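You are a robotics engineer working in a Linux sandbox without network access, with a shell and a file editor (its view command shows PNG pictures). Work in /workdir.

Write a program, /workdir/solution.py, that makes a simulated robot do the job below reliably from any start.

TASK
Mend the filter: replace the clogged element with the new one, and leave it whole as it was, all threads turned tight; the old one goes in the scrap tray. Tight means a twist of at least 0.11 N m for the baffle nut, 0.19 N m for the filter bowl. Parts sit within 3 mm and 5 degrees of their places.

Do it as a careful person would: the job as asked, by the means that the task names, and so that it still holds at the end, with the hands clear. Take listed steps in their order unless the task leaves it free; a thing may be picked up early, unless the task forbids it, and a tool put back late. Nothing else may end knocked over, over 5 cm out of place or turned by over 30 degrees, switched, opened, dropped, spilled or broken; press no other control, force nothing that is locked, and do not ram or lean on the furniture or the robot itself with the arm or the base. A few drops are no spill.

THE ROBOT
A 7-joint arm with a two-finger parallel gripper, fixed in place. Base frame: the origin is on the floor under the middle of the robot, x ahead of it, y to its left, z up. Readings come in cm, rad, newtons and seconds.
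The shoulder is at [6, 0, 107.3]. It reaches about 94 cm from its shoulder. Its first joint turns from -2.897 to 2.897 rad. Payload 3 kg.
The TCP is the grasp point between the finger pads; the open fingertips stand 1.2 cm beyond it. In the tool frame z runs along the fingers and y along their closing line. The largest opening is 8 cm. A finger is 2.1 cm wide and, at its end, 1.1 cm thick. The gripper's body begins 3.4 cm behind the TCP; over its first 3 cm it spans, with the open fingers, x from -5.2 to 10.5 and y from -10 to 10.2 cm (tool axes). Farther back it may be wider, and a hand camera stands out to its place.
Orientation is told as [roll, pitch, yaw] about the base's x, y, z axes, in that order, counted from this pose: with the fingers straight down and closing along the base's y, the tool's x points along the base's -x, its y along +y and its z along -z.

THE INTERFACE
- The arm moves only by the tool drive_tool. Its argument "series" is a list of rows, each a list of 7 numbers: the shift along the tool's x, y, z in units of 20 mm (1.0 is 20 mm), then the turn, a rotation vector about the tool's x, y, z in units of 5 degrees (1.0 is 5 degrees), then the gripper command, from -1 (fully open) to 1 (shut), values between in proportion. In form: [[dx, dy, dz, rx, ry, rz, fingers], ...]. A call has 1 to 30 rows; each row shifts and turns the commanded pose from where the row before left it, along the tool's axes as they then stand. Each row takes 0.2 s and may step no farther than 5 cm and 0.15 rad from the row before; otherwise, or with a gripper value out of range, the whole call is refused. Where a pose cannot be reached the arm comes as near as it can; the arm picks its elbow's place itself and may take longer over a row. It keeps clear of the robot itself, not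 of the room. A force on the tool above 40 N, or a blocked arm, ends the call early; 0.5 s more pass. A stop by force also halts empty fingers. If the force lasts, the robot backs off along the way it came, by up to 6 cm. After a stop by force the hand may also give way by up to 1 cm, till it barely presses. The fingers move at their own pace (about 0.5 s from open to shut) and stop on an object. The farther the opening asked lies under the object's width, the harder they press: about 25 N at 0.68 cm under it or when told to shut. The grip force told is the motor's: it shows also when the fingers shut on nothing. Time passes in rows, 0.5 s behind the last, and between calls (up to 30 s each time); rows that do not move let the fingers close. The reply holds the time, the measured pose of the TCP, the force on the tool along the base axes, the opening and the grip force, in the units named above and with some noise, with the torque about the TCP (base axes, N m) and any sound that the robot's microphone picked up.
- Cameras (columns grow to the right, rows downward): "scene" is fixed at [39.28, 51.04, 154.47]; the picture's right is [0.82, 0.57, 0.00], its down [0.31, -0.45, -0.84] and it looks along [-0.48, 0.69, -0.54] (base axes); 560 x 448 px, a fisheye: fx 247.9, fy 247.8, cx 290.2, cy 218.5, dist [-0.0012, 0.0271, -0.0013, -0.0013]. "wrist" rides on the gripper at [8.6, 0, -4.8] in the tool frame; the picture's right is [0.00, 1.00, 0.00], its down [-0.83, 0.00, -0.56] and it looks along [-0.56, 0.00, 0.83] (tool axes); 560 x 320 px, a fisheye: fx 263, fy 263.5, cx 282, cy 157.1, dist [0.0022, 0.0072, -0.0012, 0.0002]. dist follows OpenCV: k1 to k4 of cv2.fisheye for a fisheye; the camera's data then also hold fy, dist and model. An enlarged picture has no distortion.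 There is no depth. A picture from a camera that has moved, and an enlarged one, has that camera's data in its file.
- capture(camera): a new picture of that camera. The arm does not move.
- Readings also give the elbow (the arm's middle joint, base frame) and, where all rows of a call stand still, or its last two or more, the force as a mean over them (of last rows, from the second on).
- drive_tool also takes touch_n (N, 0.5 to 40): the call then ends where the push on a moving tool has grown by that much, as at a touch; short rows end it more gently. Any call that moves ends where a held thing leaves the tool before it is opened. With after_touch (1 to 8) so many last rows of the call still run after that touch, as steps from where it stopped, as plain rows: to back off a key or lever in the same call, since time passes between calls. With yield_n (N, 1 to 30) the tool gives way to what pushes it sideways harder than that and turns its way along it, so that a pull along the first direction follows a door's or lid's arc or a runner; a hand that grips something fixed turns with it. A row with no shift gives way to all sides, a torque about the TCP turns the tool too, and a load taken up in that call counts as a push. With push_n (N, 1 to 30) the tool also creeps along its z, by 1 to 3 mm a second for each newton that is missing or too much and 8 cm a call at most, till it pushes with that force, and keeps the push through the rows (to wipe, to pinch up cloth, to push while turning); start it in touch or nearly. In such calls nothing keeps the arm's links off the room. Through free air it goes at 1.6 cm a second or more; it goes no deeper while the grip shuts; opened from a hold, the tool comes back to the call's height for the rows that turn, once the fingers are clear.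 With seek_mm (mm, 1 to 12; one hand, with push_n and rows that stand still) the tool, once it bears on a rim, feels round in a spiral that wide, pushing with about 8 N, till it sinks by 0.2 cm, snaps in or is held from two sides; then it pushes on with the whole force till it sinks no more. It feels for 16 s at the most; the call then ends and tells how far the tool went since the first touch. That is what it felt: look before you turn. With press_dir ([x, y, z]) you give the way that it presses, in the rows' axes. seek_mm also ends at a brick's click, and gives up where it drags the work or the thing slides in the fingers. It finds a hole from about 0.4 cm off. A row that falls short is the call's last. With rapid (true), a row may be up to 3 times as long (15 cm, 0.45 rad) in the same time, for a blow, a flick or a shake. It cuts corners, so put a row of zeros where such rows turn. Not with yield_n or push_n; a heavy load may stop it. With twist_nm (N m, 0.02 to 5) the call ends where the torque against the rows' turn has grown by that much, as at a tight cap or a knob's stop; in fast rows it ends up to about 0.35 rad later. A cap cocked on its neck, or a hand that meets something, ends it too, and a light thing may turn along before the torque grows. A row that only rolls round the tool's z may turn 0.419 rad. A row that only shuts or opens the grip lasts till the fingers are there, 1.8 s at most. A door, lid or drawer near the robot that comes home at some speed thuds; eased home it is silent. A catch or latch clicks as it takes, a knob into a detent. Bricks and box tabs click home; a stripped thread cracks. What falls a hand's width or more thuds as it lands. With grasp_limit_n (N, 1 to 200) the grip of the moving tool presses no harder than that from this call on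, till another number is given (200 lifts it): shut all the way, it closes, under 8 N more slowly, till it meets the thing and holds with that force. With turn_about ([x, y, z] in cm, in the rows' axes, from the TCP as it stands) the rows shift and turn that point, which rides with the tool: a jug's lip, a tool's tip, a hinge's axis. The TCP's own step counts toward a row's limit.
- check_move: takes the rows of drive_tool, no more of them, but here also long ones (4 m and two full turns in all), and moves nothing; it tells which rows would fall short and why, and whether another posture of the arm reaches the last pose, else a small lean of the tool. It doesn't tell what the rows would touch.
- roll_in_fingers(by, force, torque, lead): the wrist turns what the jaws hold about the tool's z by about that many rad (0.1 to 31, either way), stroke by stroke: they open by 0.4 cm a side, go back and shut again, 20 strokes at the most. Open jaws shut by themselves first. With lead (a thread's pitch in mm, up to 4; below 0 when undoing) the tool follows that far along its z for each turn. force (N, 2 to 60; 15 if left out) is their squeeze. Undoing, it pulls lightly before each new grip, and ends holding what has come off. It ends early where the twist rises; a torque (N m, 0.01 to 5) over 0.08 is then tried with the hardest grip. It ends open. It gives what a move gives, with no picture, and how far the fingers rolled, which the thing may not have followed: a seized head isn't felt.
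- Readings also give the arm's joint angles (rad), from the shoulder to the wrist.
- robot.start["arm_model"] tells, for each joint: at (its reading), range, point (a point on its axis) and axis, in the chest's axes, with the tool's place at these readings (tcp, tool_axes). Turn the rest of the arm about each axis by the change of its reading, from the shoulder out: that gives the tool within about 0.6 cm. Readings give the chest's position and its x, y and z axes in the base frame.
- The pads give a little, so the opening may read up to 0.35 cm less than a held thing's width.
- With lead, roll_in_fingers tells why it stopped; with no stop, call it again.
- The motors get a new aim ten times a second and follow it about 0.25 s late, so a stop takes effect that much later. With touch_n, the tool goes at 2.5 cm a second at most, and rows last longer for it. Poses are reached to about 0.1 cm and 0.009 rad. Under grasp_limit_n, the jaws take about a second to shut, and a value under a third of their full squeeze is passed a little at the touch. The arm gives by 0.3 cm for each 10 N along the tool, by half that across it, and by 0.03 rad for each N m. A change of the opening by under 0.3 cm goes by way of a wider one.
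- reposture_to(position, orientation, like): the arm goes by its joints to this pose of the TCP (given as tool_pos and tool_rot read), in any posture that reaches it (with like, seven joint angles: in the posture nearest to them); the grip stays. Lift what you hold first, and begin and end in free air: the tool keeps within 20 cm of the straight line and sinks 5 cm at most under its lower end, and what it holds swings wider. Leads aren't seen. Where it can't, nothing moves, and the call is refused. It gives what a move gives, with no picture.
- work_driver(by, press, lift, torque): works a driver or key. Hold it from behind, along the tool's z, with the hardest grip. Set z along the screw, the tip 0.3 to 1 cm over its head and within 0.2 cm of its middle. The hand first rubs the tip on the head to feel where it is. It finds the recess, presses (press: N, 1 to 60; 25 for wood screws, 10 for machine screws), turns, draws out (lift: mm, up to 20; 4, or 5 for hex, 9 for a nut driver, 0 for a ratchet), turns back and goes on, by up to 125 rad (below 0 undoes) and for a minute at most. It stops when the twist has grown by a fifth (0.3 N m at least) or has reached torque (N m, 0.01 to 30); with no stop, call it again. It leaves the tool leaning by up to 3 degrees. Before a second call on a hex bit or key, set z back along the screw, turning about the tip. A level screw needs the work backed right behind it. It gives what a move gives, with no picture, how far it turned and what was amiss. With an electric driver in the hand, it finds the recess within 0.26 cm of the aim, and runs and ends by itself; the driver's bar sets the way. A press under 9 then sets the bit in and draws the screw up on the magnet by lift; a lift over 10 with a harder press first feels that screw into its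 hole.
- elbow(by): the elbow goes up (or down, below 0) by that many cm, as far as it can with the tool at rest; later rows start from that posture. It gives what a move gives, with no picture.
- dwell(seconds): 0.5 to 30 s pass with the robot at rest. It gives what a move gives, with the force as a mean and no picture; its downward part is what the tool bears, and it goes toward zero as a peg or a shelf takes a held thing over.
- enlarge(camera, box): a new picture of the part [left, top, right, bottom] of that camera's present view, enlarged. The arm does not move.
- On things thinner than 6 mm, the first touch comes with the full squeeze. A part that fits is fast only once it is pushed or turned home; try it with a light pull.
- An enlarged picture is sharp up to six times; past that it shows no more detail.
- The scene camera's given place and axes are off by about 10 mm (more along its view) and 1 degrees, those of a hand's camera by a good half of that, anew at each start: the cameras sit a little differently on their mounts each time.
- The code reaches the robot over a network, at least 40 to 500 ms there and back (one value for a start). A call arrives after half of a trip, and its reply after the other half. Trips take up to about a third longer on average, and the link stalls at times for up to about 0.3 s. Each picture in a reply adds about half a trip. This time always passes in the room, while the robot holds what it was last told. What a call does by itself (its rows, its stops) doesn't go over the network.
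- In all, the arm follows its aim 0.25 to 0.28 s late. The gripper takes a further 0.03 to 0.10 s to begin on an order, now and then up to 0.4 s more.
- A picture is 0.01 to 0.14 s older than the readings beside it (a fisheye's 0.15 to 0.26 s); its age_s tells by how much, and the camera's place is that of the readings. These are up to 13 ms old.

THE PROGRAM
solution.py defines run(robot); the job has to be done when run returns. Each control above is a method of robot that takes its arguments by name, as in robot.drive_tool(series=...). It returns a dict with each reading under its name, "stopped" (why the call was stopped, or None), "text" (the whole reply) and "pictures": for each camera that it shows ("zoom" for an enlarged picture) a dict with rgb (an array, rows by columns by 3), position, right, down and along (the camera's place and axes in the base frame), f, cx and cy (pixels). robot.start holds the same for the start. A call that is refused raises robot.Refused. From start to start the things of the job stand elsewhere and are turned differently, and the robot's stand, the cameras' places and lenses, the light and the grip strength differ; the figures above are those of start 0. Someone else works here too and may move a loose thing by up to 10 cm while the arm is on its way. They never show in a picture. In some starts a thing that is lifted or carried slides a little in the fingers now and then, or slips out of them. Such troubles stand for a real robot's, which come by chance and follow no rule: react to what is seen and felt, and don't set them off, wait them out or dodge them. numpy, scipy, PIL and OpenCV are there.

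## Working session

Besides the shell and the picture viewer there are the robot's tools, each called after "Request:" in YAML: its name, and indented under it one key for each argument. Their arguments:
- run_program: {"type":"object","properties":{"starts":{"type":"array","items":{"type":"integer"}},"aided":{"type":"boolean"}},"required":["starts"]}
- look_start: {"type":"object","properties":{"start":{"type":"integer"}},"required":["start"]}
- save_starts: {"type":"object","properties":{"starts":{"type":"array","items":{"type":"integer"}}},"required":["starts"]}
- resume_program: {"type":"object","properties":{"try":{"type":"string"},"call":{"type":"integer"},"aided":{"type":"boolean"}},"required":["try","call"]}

Start 0 reads:
clock: 0.0
tool_pos: [-0.02, 43.28, 115.07]
tool_rot: [0.0, 0.0, 0.002]
wrist_force: [-0.2, 0.3, 0.0]
moment: [0.01, 0.0, 0.04]
finger_gap: 7.99
finger_force: 0.1
joint angles: [1.009, -0.475, 0.593, 2.257, 0.269, 1.297, 1.475]
elbow: [-2.53, -4.63, 138.73]
chest position: [0.01, 0.0, 107.29]
chest axes: [[1.0, 0.0004, 0.0], [-0.0004, 1.0, 0.0], [0.0, 0.0, 1.0]]
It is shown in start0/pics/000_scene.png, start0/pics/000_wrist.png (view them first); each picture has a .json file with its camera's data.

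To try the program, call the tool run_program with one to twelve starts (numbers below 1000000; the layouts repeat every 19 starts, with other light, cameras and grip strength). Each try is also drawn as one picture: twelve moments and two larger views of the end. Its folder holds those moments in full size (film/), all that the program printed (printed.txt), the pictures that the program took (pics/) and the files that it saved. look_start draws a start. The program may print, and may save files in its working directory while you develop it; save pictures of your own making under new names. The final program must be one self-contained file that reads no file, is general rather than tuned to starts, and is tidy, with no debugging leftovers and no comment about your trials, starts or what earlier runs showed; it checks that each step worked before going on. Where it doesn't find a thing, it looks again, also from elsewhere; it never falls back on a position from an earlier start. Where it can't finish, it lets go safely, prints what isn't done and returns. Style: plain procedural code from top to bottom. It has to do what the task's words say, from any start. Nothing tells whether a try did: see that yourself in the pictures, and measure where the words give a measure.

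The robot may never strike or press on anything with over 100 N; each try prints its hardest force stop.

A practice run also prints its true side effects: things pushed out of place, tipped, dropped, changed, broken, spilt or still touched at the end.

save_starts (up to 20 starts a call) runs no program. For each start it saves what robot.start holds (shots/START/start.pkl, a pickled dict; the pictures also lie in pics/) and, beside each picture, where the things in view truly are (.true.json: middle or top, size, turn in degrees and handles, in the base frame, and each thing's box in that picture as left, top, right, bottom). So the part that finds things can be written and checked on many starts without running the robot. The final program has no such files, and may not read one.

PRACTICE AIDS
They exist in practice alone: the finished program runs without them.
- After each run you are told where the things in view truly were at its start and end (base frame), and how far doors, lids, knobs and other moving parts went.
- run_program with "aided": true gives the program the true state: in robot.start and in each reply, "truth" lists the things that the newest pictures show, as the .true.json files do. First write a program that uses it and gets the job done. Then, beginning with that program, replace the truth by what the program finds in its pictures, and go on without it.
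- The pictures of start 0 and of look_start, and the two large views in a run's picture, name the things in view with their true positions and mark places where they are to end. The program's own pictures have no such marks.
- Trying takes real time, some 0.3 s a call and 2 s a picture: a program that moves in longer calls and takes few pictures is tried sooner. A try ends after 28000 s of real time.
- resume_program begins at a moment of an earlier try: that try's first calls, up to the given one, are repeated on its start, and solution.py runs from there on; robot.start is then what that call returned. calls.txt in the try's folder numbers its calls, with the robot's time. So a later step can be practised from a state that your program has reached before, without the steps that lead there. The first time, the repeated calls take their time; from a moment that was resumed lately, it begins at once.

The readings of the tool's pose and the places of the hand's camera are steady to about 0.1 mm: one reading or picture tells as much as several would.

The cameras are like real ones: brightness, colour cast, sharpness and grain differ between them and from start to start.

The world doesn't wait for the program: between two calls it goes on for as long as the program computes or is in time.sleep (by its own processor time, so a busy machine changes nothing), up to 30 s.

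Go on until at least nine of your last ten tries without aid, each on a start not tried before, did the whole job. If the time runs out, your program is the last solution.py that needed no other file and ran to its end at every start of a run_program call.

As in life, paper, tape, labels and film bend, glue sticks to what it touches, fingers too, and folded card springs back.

```bash
cd /workdir; ls -laR . | head -50; cat start0/pics/*.json; nproc; free -g; python3 -V
```

```text
.:
total 16
drwxr-xr-x  4 agent agent 4096 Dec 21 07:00 .
drwxr-xr-x 22 root  root  4096 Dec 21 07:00 ..
drwxr-xr-x  2 agent agent 4096 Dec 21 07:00 pics
drwxr-xr-x  3 agent agent 4096 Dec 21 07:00 start0

./pics:
total 8
drwxr-xr-x 2 agent agent 4096 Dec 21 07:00 .
drwxr-xr-x 4 agent agent 4096 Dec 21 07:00 ..

./start0:
total 12
drwxr-xr-x 3 agent agent 4096 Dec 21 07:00 .
drwxr-xr-x 4 agent agent 4096 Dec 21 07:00 ..
drwxr-xr-x 2 agent agent 4096 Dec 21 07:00 pics

./start0/pics:
total 540
drwxr-xr-x 2 agent agent   4096 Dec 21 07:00 .
drwxr-xr-x 3 agent agent   4096 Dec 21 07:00 ..
-rw-r--r-- 1 agent agent    273 Jan  1  1970 000_scene.json
-rw-r--r-- 1 agent agent 298721 Jan  1  1970 000_scene.png
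-rw-r--r-- 1 agent agent    270 Jan  1  1970 000_wrist.json
-rw-r--r-- 1 agent agent 234640 Jan  1  1970 000_wrist.png
{"position": [39.28, 51.04, 154.47], "right": [0.8214, 0.5703, 0.0], "down": [0.3102, -0.4468, -0.8391], "along": [-0.4786, 0.6893, -0.5439], "f": 247.9, "cx": 290.2, "cy": 218.5, "fy": 247.8, "dist": [-0.0012, 0.0271, -0.0013, -0.0013], "model": "fisheye", "age_s": 0.218}{"position": [-8.53, 43.28, 119.9], "right": [-0.0003, 1.0, -0.0009], "down": [0.8274, 0.0007, 0.5616], "along": [0.5616, -0.0006, -0.8274], "f": 263.0, "cx": 282.0, "cy": 157.1, "fy": 263.5, "dist": [0.0022, 0.0072, -0.0012, 0.0002], "model": "fisheye", "age_s": 0.168}2
               total        used        free      shared  buff/cache   available
Mem:               3           0           3           0           0           3
Swap:              0           0           0
Python 3.13.15
```

View /workdir/start0/pics/000_scene.png

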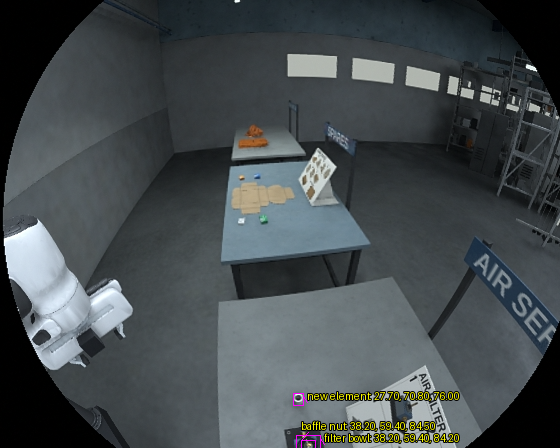

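View /workdir/start0/pics/000_wrist.png

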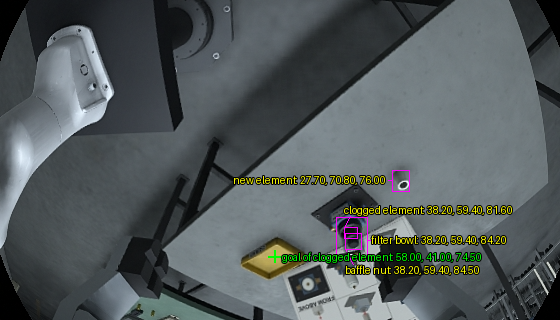

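Request:
save_starts:
  starts: [0,1,2,3,4,5,6,7,8,9,10,11,12,13,14,15,16,17,18]

```text
shots/0: start.pkl, pics/000_scene.true.json, pics/000_wrist.true.json
shots/1: start.pkl, pics/000_scene.true.json, pics/000_wrist.true.json
shots/2: start.pkl, pics/000_scene.true.json, pics/000_wrist.true.json
shots/3: start.pkl, pics/000_scene.true.json, pics/000_wrist.true.json
shots/4: start.pkl, pics/000_scene.true.json, pics/000_wrist.true.json
shots/5: start.pkl, pics/000_scene.true.json, pics/000_wrist.true.json
shots/6: start.pkl, pics/000_scene.true.json, pics/000_wrist.true.json
shots/7: start.pkl, pics/000_scene.true.json, pics/000_wrist.true.json
shots/8: start.pkl, pics/000_scene.true.json, pics/000_wrist.true.json
shots/9: start.pkl, pics/000_scene.true.json, pics/000_wrist.true.json
shots/10: start.pkl, pics/000_scene.true.json, pics/000_wrist.true.json
shots/11: start.pkl, pics/000_scene.true.json, pics/000_wrist.true.json
shots/12: start.pkl, pics/000_scene.true.json, pics/000_wrist.true.json
shots/13: start.pkl, pics/000_scene.true.json, pics/000_wrist.true.json
shots/14: start.pkl, pics/000_scene.true.json, pics/000_wrist.true.json
shots/15: start.pkl, pics/000_scene.true.json, pics/000_wrist.true.json
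shots/16: start.pkl, pics/000_scene.true.json, pics/000_wrist.true.json
shots/17: start.pkl, pics/000_scene.true.json, pics/000_wrist.true.json
shots/18: start.pkl, pics/000_scene.true.json, pics/000_wrist.true.json
```

Request:
look_start:
  start: 1

```text
clock: 0.0
tool_pos: [54.29, -5.01, 113.7]
tool_rot: [0.0, 0.0, 0.0]
wrist_force: [0.3, 0.3, 0.2]
moment: [0.0, 0.0, -0.01]
finger_gap: 8.01
finger_force: 0.1
joint angles: [-0.082, -0.229, -0.019, 2.154, -0.005, 1.218, -0.099]
elbow: [6.74, -0.12, 139.77]
chest position: [0.01, 0.01, 107.28]
chest axes: [[1.0, 0.0, 0.0], [0.0, 1.0, 0.0], [0.0, 0.0, 1.0]]
pictures: runs/002_start1/pics/000_scene.png, runs/002_start1/pics/000_wrist.png
```

```bash
cd /workdir; cat shots/0/pics/*.true.json; echo; python3 -c "
import pickle
d=pickle.load(open('shots/0/start.pkl','rb'))
for k,v in d.items():
    if k!='pictures': print(k,v)
print({k:(v if k!='rgb' else v.shape) for k,v in d['pictures']['wrist'].items()})
"; ls -R runs shots/0; pip list 2>/dev/null; which gcc g++ cc
```

```text
{"time_s": 0.0, "things": [{"name": "new element", "centre": [27.7, 70.8, 76.0], "size": [2.8, 2.8, 4.0], "yaw": 81.0, "tilt": 0, "foot_top_z": [74.0, 78.0], "box": [293, 393, 303, 405]}, {"name": "baffle nut", "centre": [38.2, 59.4, 84.5], "size": [3.4, 3.4, 1.9], "yaw": -45.0, "tilt": 0, "foot_top_z": [83.6, 85.5], "box": [301, 440, 315, 453]}, {"name": "filter bowl", "centre": [38.2, 59.4, 84.2], "size": [5.6, 5.6, 9.2], "yaw": -45.0, "tilt": 0, "foot_top_z": [79.6, 88.8], "box": [296, 435, 320, 458]}, {"name": "clogged element", "centre": [38.2, 59.4, 81.6], "size": [2.8, 2.8, 4.0], "yaw": -45.0, "tilt": 0, "foot_top_z": [79.6, 83.6]}, {"name": "scrap tray", "top": [58.0, 41.0, 74.5], "size": [14.8, 10.8], "yaw": -45.0}]}{"time_s": 0.0, "things":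 [{"name": "new element", "centre": [27.7, 70.8, 76.0], "size": [2.8, 2.8, 4.0], "yaw": 81.0, "tilt": 0, "foot_top_z": [74.0, 78.0], "box": [392, 170, 409, 191]}, {"name": "baffle nut", "centre": [38.2, 59.4, 84.5], "size": [3.4, 3.4, 1.9], "yaw": -45.0, "tilt": 0, "foot_top_z": [83.6, 85.5], "box": [345, 233, 361, 249]}, {"name": "filter bowl", "centre": [38.2, 59.4, 84.2], "size": [5.6, 5.6, 9.2], "yaw": -45.0, "tilt": 0, "foot_top_z": [79.6, 88.8], "box": [336, 217, 367, 259]}, {"name": "clogged element", "centre": [38.2, 59.4, 81.6], "size": [2.8, 2.8, 4.0], "yaw": -45.0, "tilt": 0, "foot_top_z": [79.6, 83.6], "box": [344, 227, 357, 238]}, {"name": "scrap tray", "top": [58.0, 41.0, 74.5], "size": [14.8, 10.8], "yaw": -45.0}]}
stopped None
text clock: 0.0
tool_pos: [-0.02, 43.28, 115.07]
tool_rot: [0.0, 0.0, 0.002]
wrist_force: [-0.2, 0.3, 0.0]
moment: [0.01, 0.0, 0.04]
finger_gap: 7.99
finger_force: 0.1
joint angles: [1.009, -0.475, 0.593, 2.257, 0.269, 1.297, 1.475]
elbow: [-2.53, -4.63, 138.73]
chest position: [0.01, 0.0, 107.29]
chest axes: [[1.0, 0.0004, 0.0], [-0.0004, 1.0, 0.0], [0.0, 0.0, 1.0]]
clock 0.0
tool_pos [-0.02, 43.28, 115.07]
tool_rot [0.0, 0.0, 0.002]
wrist_force [-0.2, 0.3, 0.0]
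moment [0.01, 0.0, 0.04]
finger_gap 7.99
finger_force 0.1
joint angles [1.009, -0.475, 0.593, 2.257, 0.269, 1.297, 1.475]
elbow [-2.53, -4.63, 138.73]
chest position [0.01, 0.0, 107.29]
chest axes [[1.0, 0.0004, 0.0], [-0.0004, 1.0, 0.0], [0.0, 0.0, 1.0]]
arm_model {'at': [1.00932, -0.47456, 0.59394, 2.25741, 0.2693, 1.29661, 1.47498], 'range': [[-2.86234, 2.86234], [-1.72788, 1.72788], [-2.86234, 2.86234], [0.10472, 3.03687], [-2.86234, 2.86234], [-0.57596, 3.12414], [-3.64774, 2.07694]], 'point': [[6.0, 0.0, 0.0], [6.0, 0.0, 0.0], [-1.69, -12.22, 28.11], [-2.36, -4.62, 31.23], [-0.82, 34.53, 28.49], [-0.82, 34.53, 28.49], [0.01, 43.29, 17.78]], 'axis': [[0.0, 0.0, 1.0], [-0.8465, 0.5325, 0.0], [-0.2433, -0.3868, 0.8895], [-0.9665, 0.02, -0.2557], [0.0915, 0.9583, -0.2709], [-0.9955, 0.0952, 0.0004], [-0.0004, -0.0001, -1.0]], 'slides': [False, False, False, False, False, False, False], 'tcp': [0.01, 43.29, 7.78], 'tool_axes': [[-1.0, -0.0005, 0.0004], [-0.0005, 1.0, -0.0001], [-0.0004, -0.0001, -1.0]]}
{'position': array([ -8.53,  43.28, 119.9 ]), 'right': array([-3.e-04,  1.e+00, -9.e-04]), 'down': array([8.274e-01, 7.000e-04, 5.616e-01]), 'along': array([ 5.616e-01, -6.000e-04, -8.274e-01]), 'f': 263.0, 'cx': 282.0, 'cy': 157.1, 'fy': 263.5, 'dist': array([ 0.0022,  0.0072, -0.0012,  0.0002]), 'model': 'fisheye', 'age_s': 0.168, 'rgb': (320, 560, 3)}
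runs:
002_start1

runs/002_start1:
pics

runs/002_start1/pics:
000_scene.json
000_scene.png
000_wrist.json
000_wrist.png

shots/0:
pics
start.pkl

shots/0/pics:
000_scene.json
000_scene.png
000_scene.true.json
000_wrist.json
000_wrist.png
000_wrist.true.jsonwhich: no gcc in (/usr/local/sbin:/usr/local/bin:/usr/sbin:/usr/bin:/sbin:/bin)
which: no g++ in (/usr/local/sbin:/usr/local/bin:/usr/sbin:/usr/bin:/sbin:/bin)
which: no cc in (/usr/local/sbin:/usr/local/bin:/usr/sbin:/usr/bin:/sbin:/bin)
```

View /workdir/runs/002_start1/pics/000_scene.png

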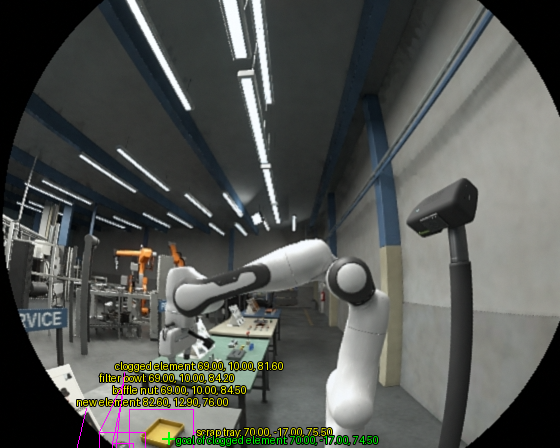

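View /workdir/runs/002_start1/pics/000_wrist.png

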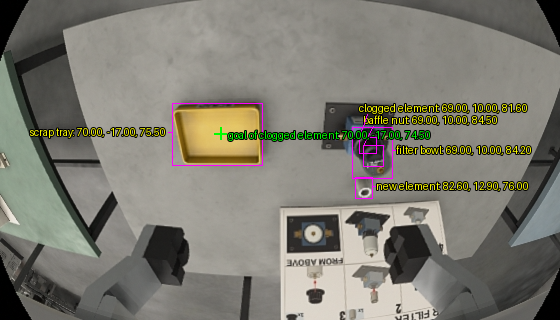

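```bash
cd /workdir; python3 -c "
import pickle,json,numpy as np
from PIL import Image
W=[];S=[]
for i in range(19):
    d=pickle.load(open(f'shots/{i}/start.pkl','rb'))
    W.append(d['pictures']['wrist']['rgb']);S.append(d['pictures']['scene']['rgb'])
    t={}
    for c in ('scene','wrist'):
        for x in json.load(open(f'shots/{i}/pics/000_{c}.true.json'))['things']: t[x['name']]=x
    print(i,d['tool_pos'],d['tool_rot'],'chest',d['chest position'],d['joint angles'], W[-1].shape,S[-1].shape)
    for k,x in t.items(): print('    ',k,x.get('centre',x.get('top')),x['size'],x['yaw'])
    p=d['pictures']['wrist'];print('    ',p['f'],p['cx'],p['cy'],p.get('dist'),p['position']-d['tool_pos'],p['along'], d['pictures']['scene']['position'])
def mont(L,n,name):
    h=max(a.shape[0] for a in L);w=max(a.shape[1] for a in L)
    M=np.zeros((h*((len(L)+n-1)//n),w*n,3),np.uint8)
    for i,a in enumerate(L): M[i//n*h:i//n*h+a.shape[0],i%n*w:i%n*w+a.shape[1]]=a
    Image.fromarray(M).save(name)
mont(W[:10],3,'/tmp/w1.png');mont(W[10:],3,'/tmp/w2.png');mont(S,5,'/tmp/s.png')
"
```

```text
0 [-0.02, 43.28, 115.07] [0.0, 0.0, 0.002] chest [0.01, 0.0, 107.29] [1.009, -0.475, 0.593, 2.257, 0.269, 1.297, 1.475] (320, 560, 3) (448, 560, 3)
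     new element [27.7, 70.8, 76.0] [2.8, 2.8, 4.0] 81.0
     baffle nut [38.2, 59.4, 84.5] [3.4, 3.4, 1.9] -45.0
     filter bowl [38.2, 59.4, 84.2] [5.6, 5.6, 9.2] -45.0
     clogged element [38.2, 59.4, 81.6] [2.8, 2.8, 4.0] -45.0
     scrap tray [58.0, 41.0, 74.5] [14.8, 10.8] -45.0
     263.0 282.0 157.1 [ 0.0022  0.0072 -0.0012  0.0002] [-8.51  0.    4.83] [ 5.616e-01 -6.000e-04 -8.274e-01] [ 39.28  51.04 154.47]
1 [54.29, -5.01, 113.7] [0.0, 0.0, 0.0] chest [0.01, 0.01, 107.28] [-0.082, -0.229, -0.019, 2.154, -0.005, 1.218, -0.099] (320, 560, 3) (448, 560, 3)
     new element [82.6, 12.9, 76.0] [2.8, 2.8, 4.0] -36.0
     baffle nut [69.0, 10.0, 84.5] [3.4, 3.4, 1.9] -90.0
     filter bowl [69.0, 10.0, 84.2] [5.6, 5.6, 9.2] -90.0
     clogged element [69.0, 10.0, 81.6] [2.8, 2.8, 4.0] -90.0
     scrap tray [70.0, -17.0, 75.5] [16.0, 12.0, 3.0] -90.0
     263.0 282.0 157.1 [ 0.0022  0.0072 -0.0012  0.0002] [-8.58  0.03  4.75] [ 0.5624  0.0013 -0.8269] [ 22.03  63.54 139.68]
2 [17.01, 50.35, 114.54] [0.0, 0.0, 0.0] chest [0.01, 0.0, 107.3] [1.344, -0.141, 0.01, 2.039, 0.002, 1.244, 1.354] (320, 560, 3) (448, 560, 3)
     new element [43.3, 54.8, 76.0] [2.8, 2.8, 4.0] 174.0
     baffle nut [55.9, 55.9, 84.5] [3.4, 3.4, 1.9] -45.0
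     filter bowl [55.9, 55.9, 84.2] [5.6, 5.6, 9.2] -45.0
     clogged element [55.9, 55.9, 81.6] [2.8, 2.8, 4.0] -45.0
     scrap tray [75.7, 37.5, 74.5] [14.8, 10.8] -45.0
     263.0 282.0 157.1 [ 0.0022  0.0072 -0.0012  0.0002] [-8.62  0.05  4.8 ] [ 5.624e-01 -7.000e-04 -8.269e-01] [ 22.48  64.05 138.23]
3 [42.33, 23.72, 109.18] [0.0, 0.0, 0.0] chest [0.01, 0.01, 107.29] [0.564, -0.361, 0.014, 2.398, 0.005, 1.105, 0.574] (320, 560, 3) (448, 560, 3)
     new element [30.9, 56.3, 76.0] [2.8, 2.8, 4.0] -117.0
     baffle nut [45.3, 52.3, 84.5] [3.4, 3.4, 1.9] -45.0
     filter bowl [45.3, 52.3, 84.2] [5.6, 5.6, 9.2] -45.0
     clogged element [45.3, 52.3, 81.6] [2.8, 2.8, 4.0] -45.0
     scrap tray [65.1, 33.9, 75.5] [16.0, 12.0, 3.0] -45.0
     263.0 282.0 157.1 [ 0.0022  0.0072 -0.0012  0.0002] [-8.63  0.05  4.83] [ 0.5636 -0.001  -0.826 ] [  4.63 -64.2  154.07]
4 [36.29, 32.4, 108.37] [0.0, 0.0, 0.0] chest [-0.0, -0.01, 107.29] [0.808, -0.323, 0.01, 2.384, 0.003, 1.08, 0.815] (320, 560, 3) (448, 560, 3)
     new element [26.1, 59.8, 76.0] [2.8, 2.8, 4.0] 136.0
     baffle nut [48.8, 55.9, 84.5] [3.4, 3.4, 1.9] -45.0
     filter bowl [48.8, 55.9, 84.2] [5.6, 5.6, 9.2] -45.0
     clogged element [48.8, 55.9, 81.6] [2.8, 2.8, 4.0] -45.0
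     scrap tray [68.6, 37.5, 74.5] [14.8, 10.8] -45.0
     263.0 282.0 157.1 [ 0.0022  0.0072 -0.0012  0.0002] [-8.56 -0.07  4.8 ] [ 5.631e-01 -3.000e-04 -8.265e-01] [  5.27  64.26 138.01]
5 [41.5, 25.16, 109.35] [0.0, 0.0, 0.0] chest [0.03, -0.0, 107.3] [0.602, -0.358, 0.014, 2.391, 0.005, 1.108, 0.613] (320, 560, 3) (448, 560, 3)
     new element [35.7, 59.8, 76.0] [2.8, 2.8, 4.0] -95.0
     baffle nut [45.3, 66.5, 84.5] [3.4, 3.4, 1.9] -45.0
     filter bowl [45.3, 66.5, 84.2] [5.6, 5.6, 9.2] -45.0
     clogged element [45.3, 66.5, 81.6] [2.8, 2.8, 4.0] -45.0
     scrap tray [65.1, 48.1, 74.5] [14.8, 10.8] -45.0
     263.0 282.0 157.1 [ 0.0022  0.0072 -0.0012  0.0002] [-8.59  0.08  4.81] [ 5.615e-01  8.000e-04 -8.275e-01] [ 40.97  49.56 138.24]
6 [34.21, 34.41, 112.43] [0.0, 0.0, 0.0] chest [0.02, 0.01, 107.3] [0.881, -0.347, 0.002, 2.302, 0.0, 1.189, 0.883] (320, 560, 3) (448, 560, 3)
     new element [42.9, 70.0, 76.0] [2.8, 2.8, 4.0] -25.0
     baffle nut [52.3, 52.3, 84.5] [3.4, 3.4, 1.9] -45.0
     filter bowl [52.3, 52.3, 84.2] [5.6, 5.6, 9.2] -45.0
     clogged element [52.3, 52.3, 81.6] [2.8, 2.8, 4.0] -45.0
     scrap tray [72.1, 34.0, 74.5] [14.8, 10.8] -45.0
     263.0 282.0 157.1 [ 0.0022  0.0072 -0.0012  0.0002] [-8.58  0.05  4.77] [ 5.623e-01 -3.000e-04 -8.270e-01] [ 39.29 -48.71 139.61]
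7 [3.36, 44.7, 115.66] [0.0, 0.0, 0.002] chest [-0.01, 0.0, 107.3] [0.972, -0.426, 0.564, 2.217, 0.232, 1.299, 1.431] (320, 560, 3) (448, 560, 3)
     new element [26.3, 81.5, 76.0] [2.8, 2.8, 4.0] -25.0
     baffle nut [34.6, 55.9, 84.5] [3.4, 3.4, 1.9] -45.0
     filter bowl [34.6, 55.9, 84.2] [5.6, 5.6, 9.2] -45.0
     clogged element [34.6, 55.9, 81.6] [2.8, 2.8, 4.0] -45.0
     scrap tray [54.4, 37.5, 74.5] [14.8, 10.8] -45.0
     263.0 282.0 157.1 [ 0.0022  0.0072 -0.0012  0.0002] [-8.58 -0.08  4.78] [ 5.626e-01 -5.000e-04 -8.267e-01] [ 21.97  49.89 137.8 ]
8 [-3.5, 48.39, 112.18] [0.0, 0.0, 0.0] chest [-0.0, -0.01, 107.31] [0.873, -0.298, 0.815, 2.154, 0.232, 1.204, 1.581] (320, 560, 3) (448, 560, 3)
     new element [27.9, 70.6, 76.0] [2.8, 2.8, 4.0] 136.0
     baffle nut [38.2, 59.4, 84.5] [3.4, 3.4, 1.9] -45.0
     filter bowl [38.2, 59.4, 84.2] [5.6, 5.6, 9.2] -45.0
     clogged element [38.2, 59.4, 81.6] [2.8, 2.8, 4.0] -45.0
     scrap tray [58.0, 41.0, 74.5] [14.8, 10.8] -45.0
     263.0 282.0 157.1 [ 0.0022  0.0072 -0.0012  0.0002] [-8.58 -0.08  4.85] [ 0.5613  0.0019 -0.8276] [  5.98  64.21 138.47]
9 [49.49, 26.09, 112.99] [0.0, 0.0, 0.0] chest [-0.0, -0.02, 107.31] [0.524, -0.161, 0.016, 2.1, 0.003, 1.203, 0.538] (320, 560, 3) (448, 560, 3)
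     new element [32.8, 68.5, 76.0] [2.8, 2.8, 4.0] 131.0
     baffle nut [41.7, 55.9, 84.5] [3.4, 3.4, 1.9] -45.0
     filter bowl [41.7, 55.9, 84.2] [5.6, 5.6, 9.2] -45.0
     clogged element [41.7, 55.9, 81.6] [2.8, 2.8, 4.0] -45.0
     scrap tray [61.5, 37.5, 75.5] [16.0, 12.0, 3.0] -45.0
     263.0 282.0 157.1 [ 0.0022  0.0072 -0.0012  0.0002] [-8.65  0.    4.82] [ 5.600e-01  2.000e-04 -8.284e-01] [  5.86 -49.51 138.16]
10 [-3.16, 46.67, 113.17] [0.0, 0.0, 0.0] chest [0.01, 0.01, 107.32] [0.892, -0.374, 0.777, 2.187, 0.274, 1.239, 1.541] (320, 560, 3) (448, 560, 3)
     new element [19.7, 61.8, 76.0] [2.8, 2.8, 4.0] 95.0
     baffle nut [41.7, 62.9, 84.5] [3.4, 3.4, 1.9] -45.0
     filter bowl [41.7, 62.9, 84.2] [5.6, 5.6, 9.2] -45.0
     clogged element [41.7, 62.9, 81.6] [2.8, 2.8, 4.0] -45.0
     scrap tray [61.5, 44.5, 74.5] [14.8, 10.8] -45.0
     263.0 282.0 157.1 [ 0.0022  0.0072 -0.0012  0.0002] [-8.54  0.01  4.81] [ 0.5626 -0.0009 -0.8268] [ 40.56 -49.38 154.04]
11 [27.47, 48.75, 115.25] [0.0, 0.0, 0.0] chest [0.01, -0.01, 107.32] [1.14, -0.091, 0.016, 1.963, 0.002, 1.269, 1.155] (320, 560, 3) (448, 560, 3)
     new element [35.8, 47.8, 76.0] [2.8, 2.8, 4.0] 178.0
     baffle nut [45.3, 52.3, 84.5] [3.4, 3.4, 1.9] -45.0
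     filter bowl [45.3, 52.3, 84.2] [5.6, 5.6, 9.2] -45.0
     clogged element [45.3, 52.3, 81.6] [2.8, 2.8, 4.0] -45.0
     scrap tray [65.1, 33.9, 74.5] [14.8, 10.8] -45.0
     263.0 282.0 157.1 [ 0.0022  0.0072 -0.0012  0.0002] [-8.61 -0.03  4.82] [ 0.5621  0.0011 -0.8271] [ 21.47 -64.09 138.22]
12 [49.98, 3.53, 108.33] [0.0, 0.0, 0.0] chest [0.01, -0.01, 107.28] [0.075, -0.33, 0.005, 2.393, 0.002, 1.08, 0.079] (320, 560, 3) (448, 560, 3)
     new element [55.8, 61.2, 76.0] [2.8, 2.8, 4.0] 10.0
     baffle nut [48.8, 48.8, 84.5] [3.4, 3.4, 1.9] -45.0
     filter bowl [48.8, 48.8, 84.2] [5.6, 5.6, 9.2] -45.0
     clogged element [48.8, 48.8, 81.6] [2.8, 2.8, 4.0] -45.0
     scrap tray [68.6, 30.4, 74.5] [14.8, 10.8] -45.0
     263.0 282.0 157.1 [ 0.0022  0.0072 -0.0012  0.0002] [-8.55  0.02  4.79] [ 5.624e-01  8.000e-04 -8.268e-01] [ 39.4   64.6  153.97]
13 [19.27, 33.71, 110.54] [0.0, 0.0, 0.0] chest [-0.0, 0.0, 107.3] [1.192, -0.607, 0.003, 2.56, 0.002, 1.189, 1.194] (320, 560, 3) (448, 560, 3)
     new element [40.8, 58.9, 76.0] [2.8, 2.8, 4.0] 87.0
     baffle nut [41.7, 48.8, 84.5] [3.4, 3.4, 1.9] -45.0
     filter bowl [41.7, 48.8, 84.2] [5.6, 5.6, 9.2] -45.0
     clogged element [41.7, 48.8, 81.6] [2.8, 2.8, 4.0] -45.0
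     scrap tray [61.5, 30.4, 74.5] [14.8, 10.8] -45.0
     263.0 282.0 157.1 [ 0.0022  0.0072 -0.0012  0.0002] [-8.62 -0.06  4.85] [ 5.627e-01 -7.000e-04 -8.266e-01] [  6.22  65.02 154.41]
14 [35.13, 33.48, 110.79] [0.0, 0.0, 0.0] chest [0.01, -0.0, 107.29] [0.846, -0.342, 0.007, 2.339, 0.003, 1.145, 0.853] (320, 560, 3) (448, 560, 3)
     new element [30.1, 68.9, 76.0] [2.8, 2.8, 4.0] -9.0
     baffle nut [45.3, 52.3, 84.5] [3.4, 3.4, 1.9] -45.0
     filter bowl [45.3, 52.3, 84.2] [5.6, 5.6, 9.2] -45.0
     clogged element [45.3, 52.3, 81.6] [2.8, 2.8, 4.0] -45.0
     scrap tray [65.1, 33.9, 74.5] [14.8, 10.8] -45.0
     263.0 282.0 157.1 [ 0.0022  0.0072 -0.0012  0.0002] [-8.51 -0.02  4.81] [ 5.616e-01  7.000e-04 -8.274e-01] [ 23.22  64.56 138.52]
15 [38.51, 29.51, 106.58] [0.0, 0.0, 0.0] chest [0.01, -0.0, 107.31] [0.728, -0.319, 0.007, 2.429, 0.003, 1.031, 0.733] (320, 560, 3) (448, 560, 3)
     new element [23.1, 72.7, 76.0] [2.8, 2.8, 4.0] -103.0
     baffle nut [34.6, 55.9, 84.5] [3.4, 3.4, 1.9] -45.0
     filter bowl [34.6, 55.9, 84.2] [5.6, 5.6, 9.2] -45.0
     clogged element [34.6, 55.9, 81.6] [2.8, 2.8, 4.0] -45.0
     scrap tray [54.4, 37.5, 75.5] [16.0, 12.0, 3.0] -45.0
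     263.0 282.0 157.1 [ 0.0022  0.0072 -0.0012  0.0002] [-8.58  0.03  4.79] [ 0.5632  0.     -0.8263] [ 23.21  65.23 138.43]
16 [12.54, 51.29, 107.89] [0.0, 0.0, 0.0] chest [0.01, 0.0, 107.31] [1.323, -0.098, 0.119, 2.161, 0.012, 1.077, 1.435] (320, 560, 3) (448, 560, 3)
     new element [35.8, 81.9, 76.0] [2.8, 2.8, 4.0] -84.0
     baffle nut [41.7, 62.9, 84.5] [3.4, 3.4, 1.9] -45.0
     filter bowl [41.7, 62.9, 84.2] [5.6, 5.6, 9.2] -45.0
     clogged element [41.7, 62.9, 81.6] [2.8, 2.8, 4.0] -45.0
     scrap tray [61.5, 44.5, 74.5] [14.8, 10.8] -45.0
     263.0 282.0 157.1 [ 0.0022  0.0072 -0.0012  0.0002] [-8.62  0.01  4.78] [ 5.615e-01 -2.000e-04 -8.275e-01] [ 40.51 -63.95 138.34]
17 [2.45, 51.99, 114.74] [0.0, 0.0, 0.0] chest [-0.02, 0.0, 107.29] [0.84, -0.175, 0.75, 2.014, 0.124, 1.258, 1.543] (320, 560, 3) (448, 560, 3)
     new element [43.3, 71.3, 76.0] [2.8, 2.8, 4.0] 143.0
     baffle nut [48.8, 55.9, 84.5] [3.4, 3.4, 1.9] -45.0
     filter bowl [48.8, 55.9, 84.2] [5.6, 5.6, 9.2] -45.0
     clogged element [48.8, 55.9, 81.6] [2.8, 2.8, 4.0] -45.0
     scrap tray [68.6, 37.5, 74.5] [14.8, 10.8] -45.0
     263.0 282.0 157.1 [ 0.0022  0.0072 -0.0012  0.0002] [-8.64 -0.01  4.78] [ 0.5623  0.0012 -0.827 ] [ 39.88 -49.95 153.8 ]
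18 [-2.97, 48.95, 112.03] [0.0, 0.0, 0.0] chest [0.02, 0.01, 107.3] [0.927, -0.26, 0.763, 2.145, 0.194, 1.192, 1.6] (320, 560, 3) (448, 560, 3)
     new element [20.0, 55.7, 76.0] [2.8, 2.8, 4.0] 38.0
     baffle nut [41.7, 48.8, 84.5] [3.4, 3.4, 1.9] -45.0
     filter bowl [41.7, 48.8, 84.2] [5.6, 5.6, 9.2] -45.0
     clogged element [41.7, 48.8, 81.6] [2.8, 2.8, 4.0] -45.0
     scrap tray [61.5, 30.4, 74.5] [14.8, 10.8] -45.0
     263.0 282.0 157.1 [ 0.0022  0.0072 -0.0012  0.0002] [-8.66 -0.05  4.8 ] [ 5.612e-01 -7.000e-04 -8.277e-01] [ 21.87  49.57 153.85]
```

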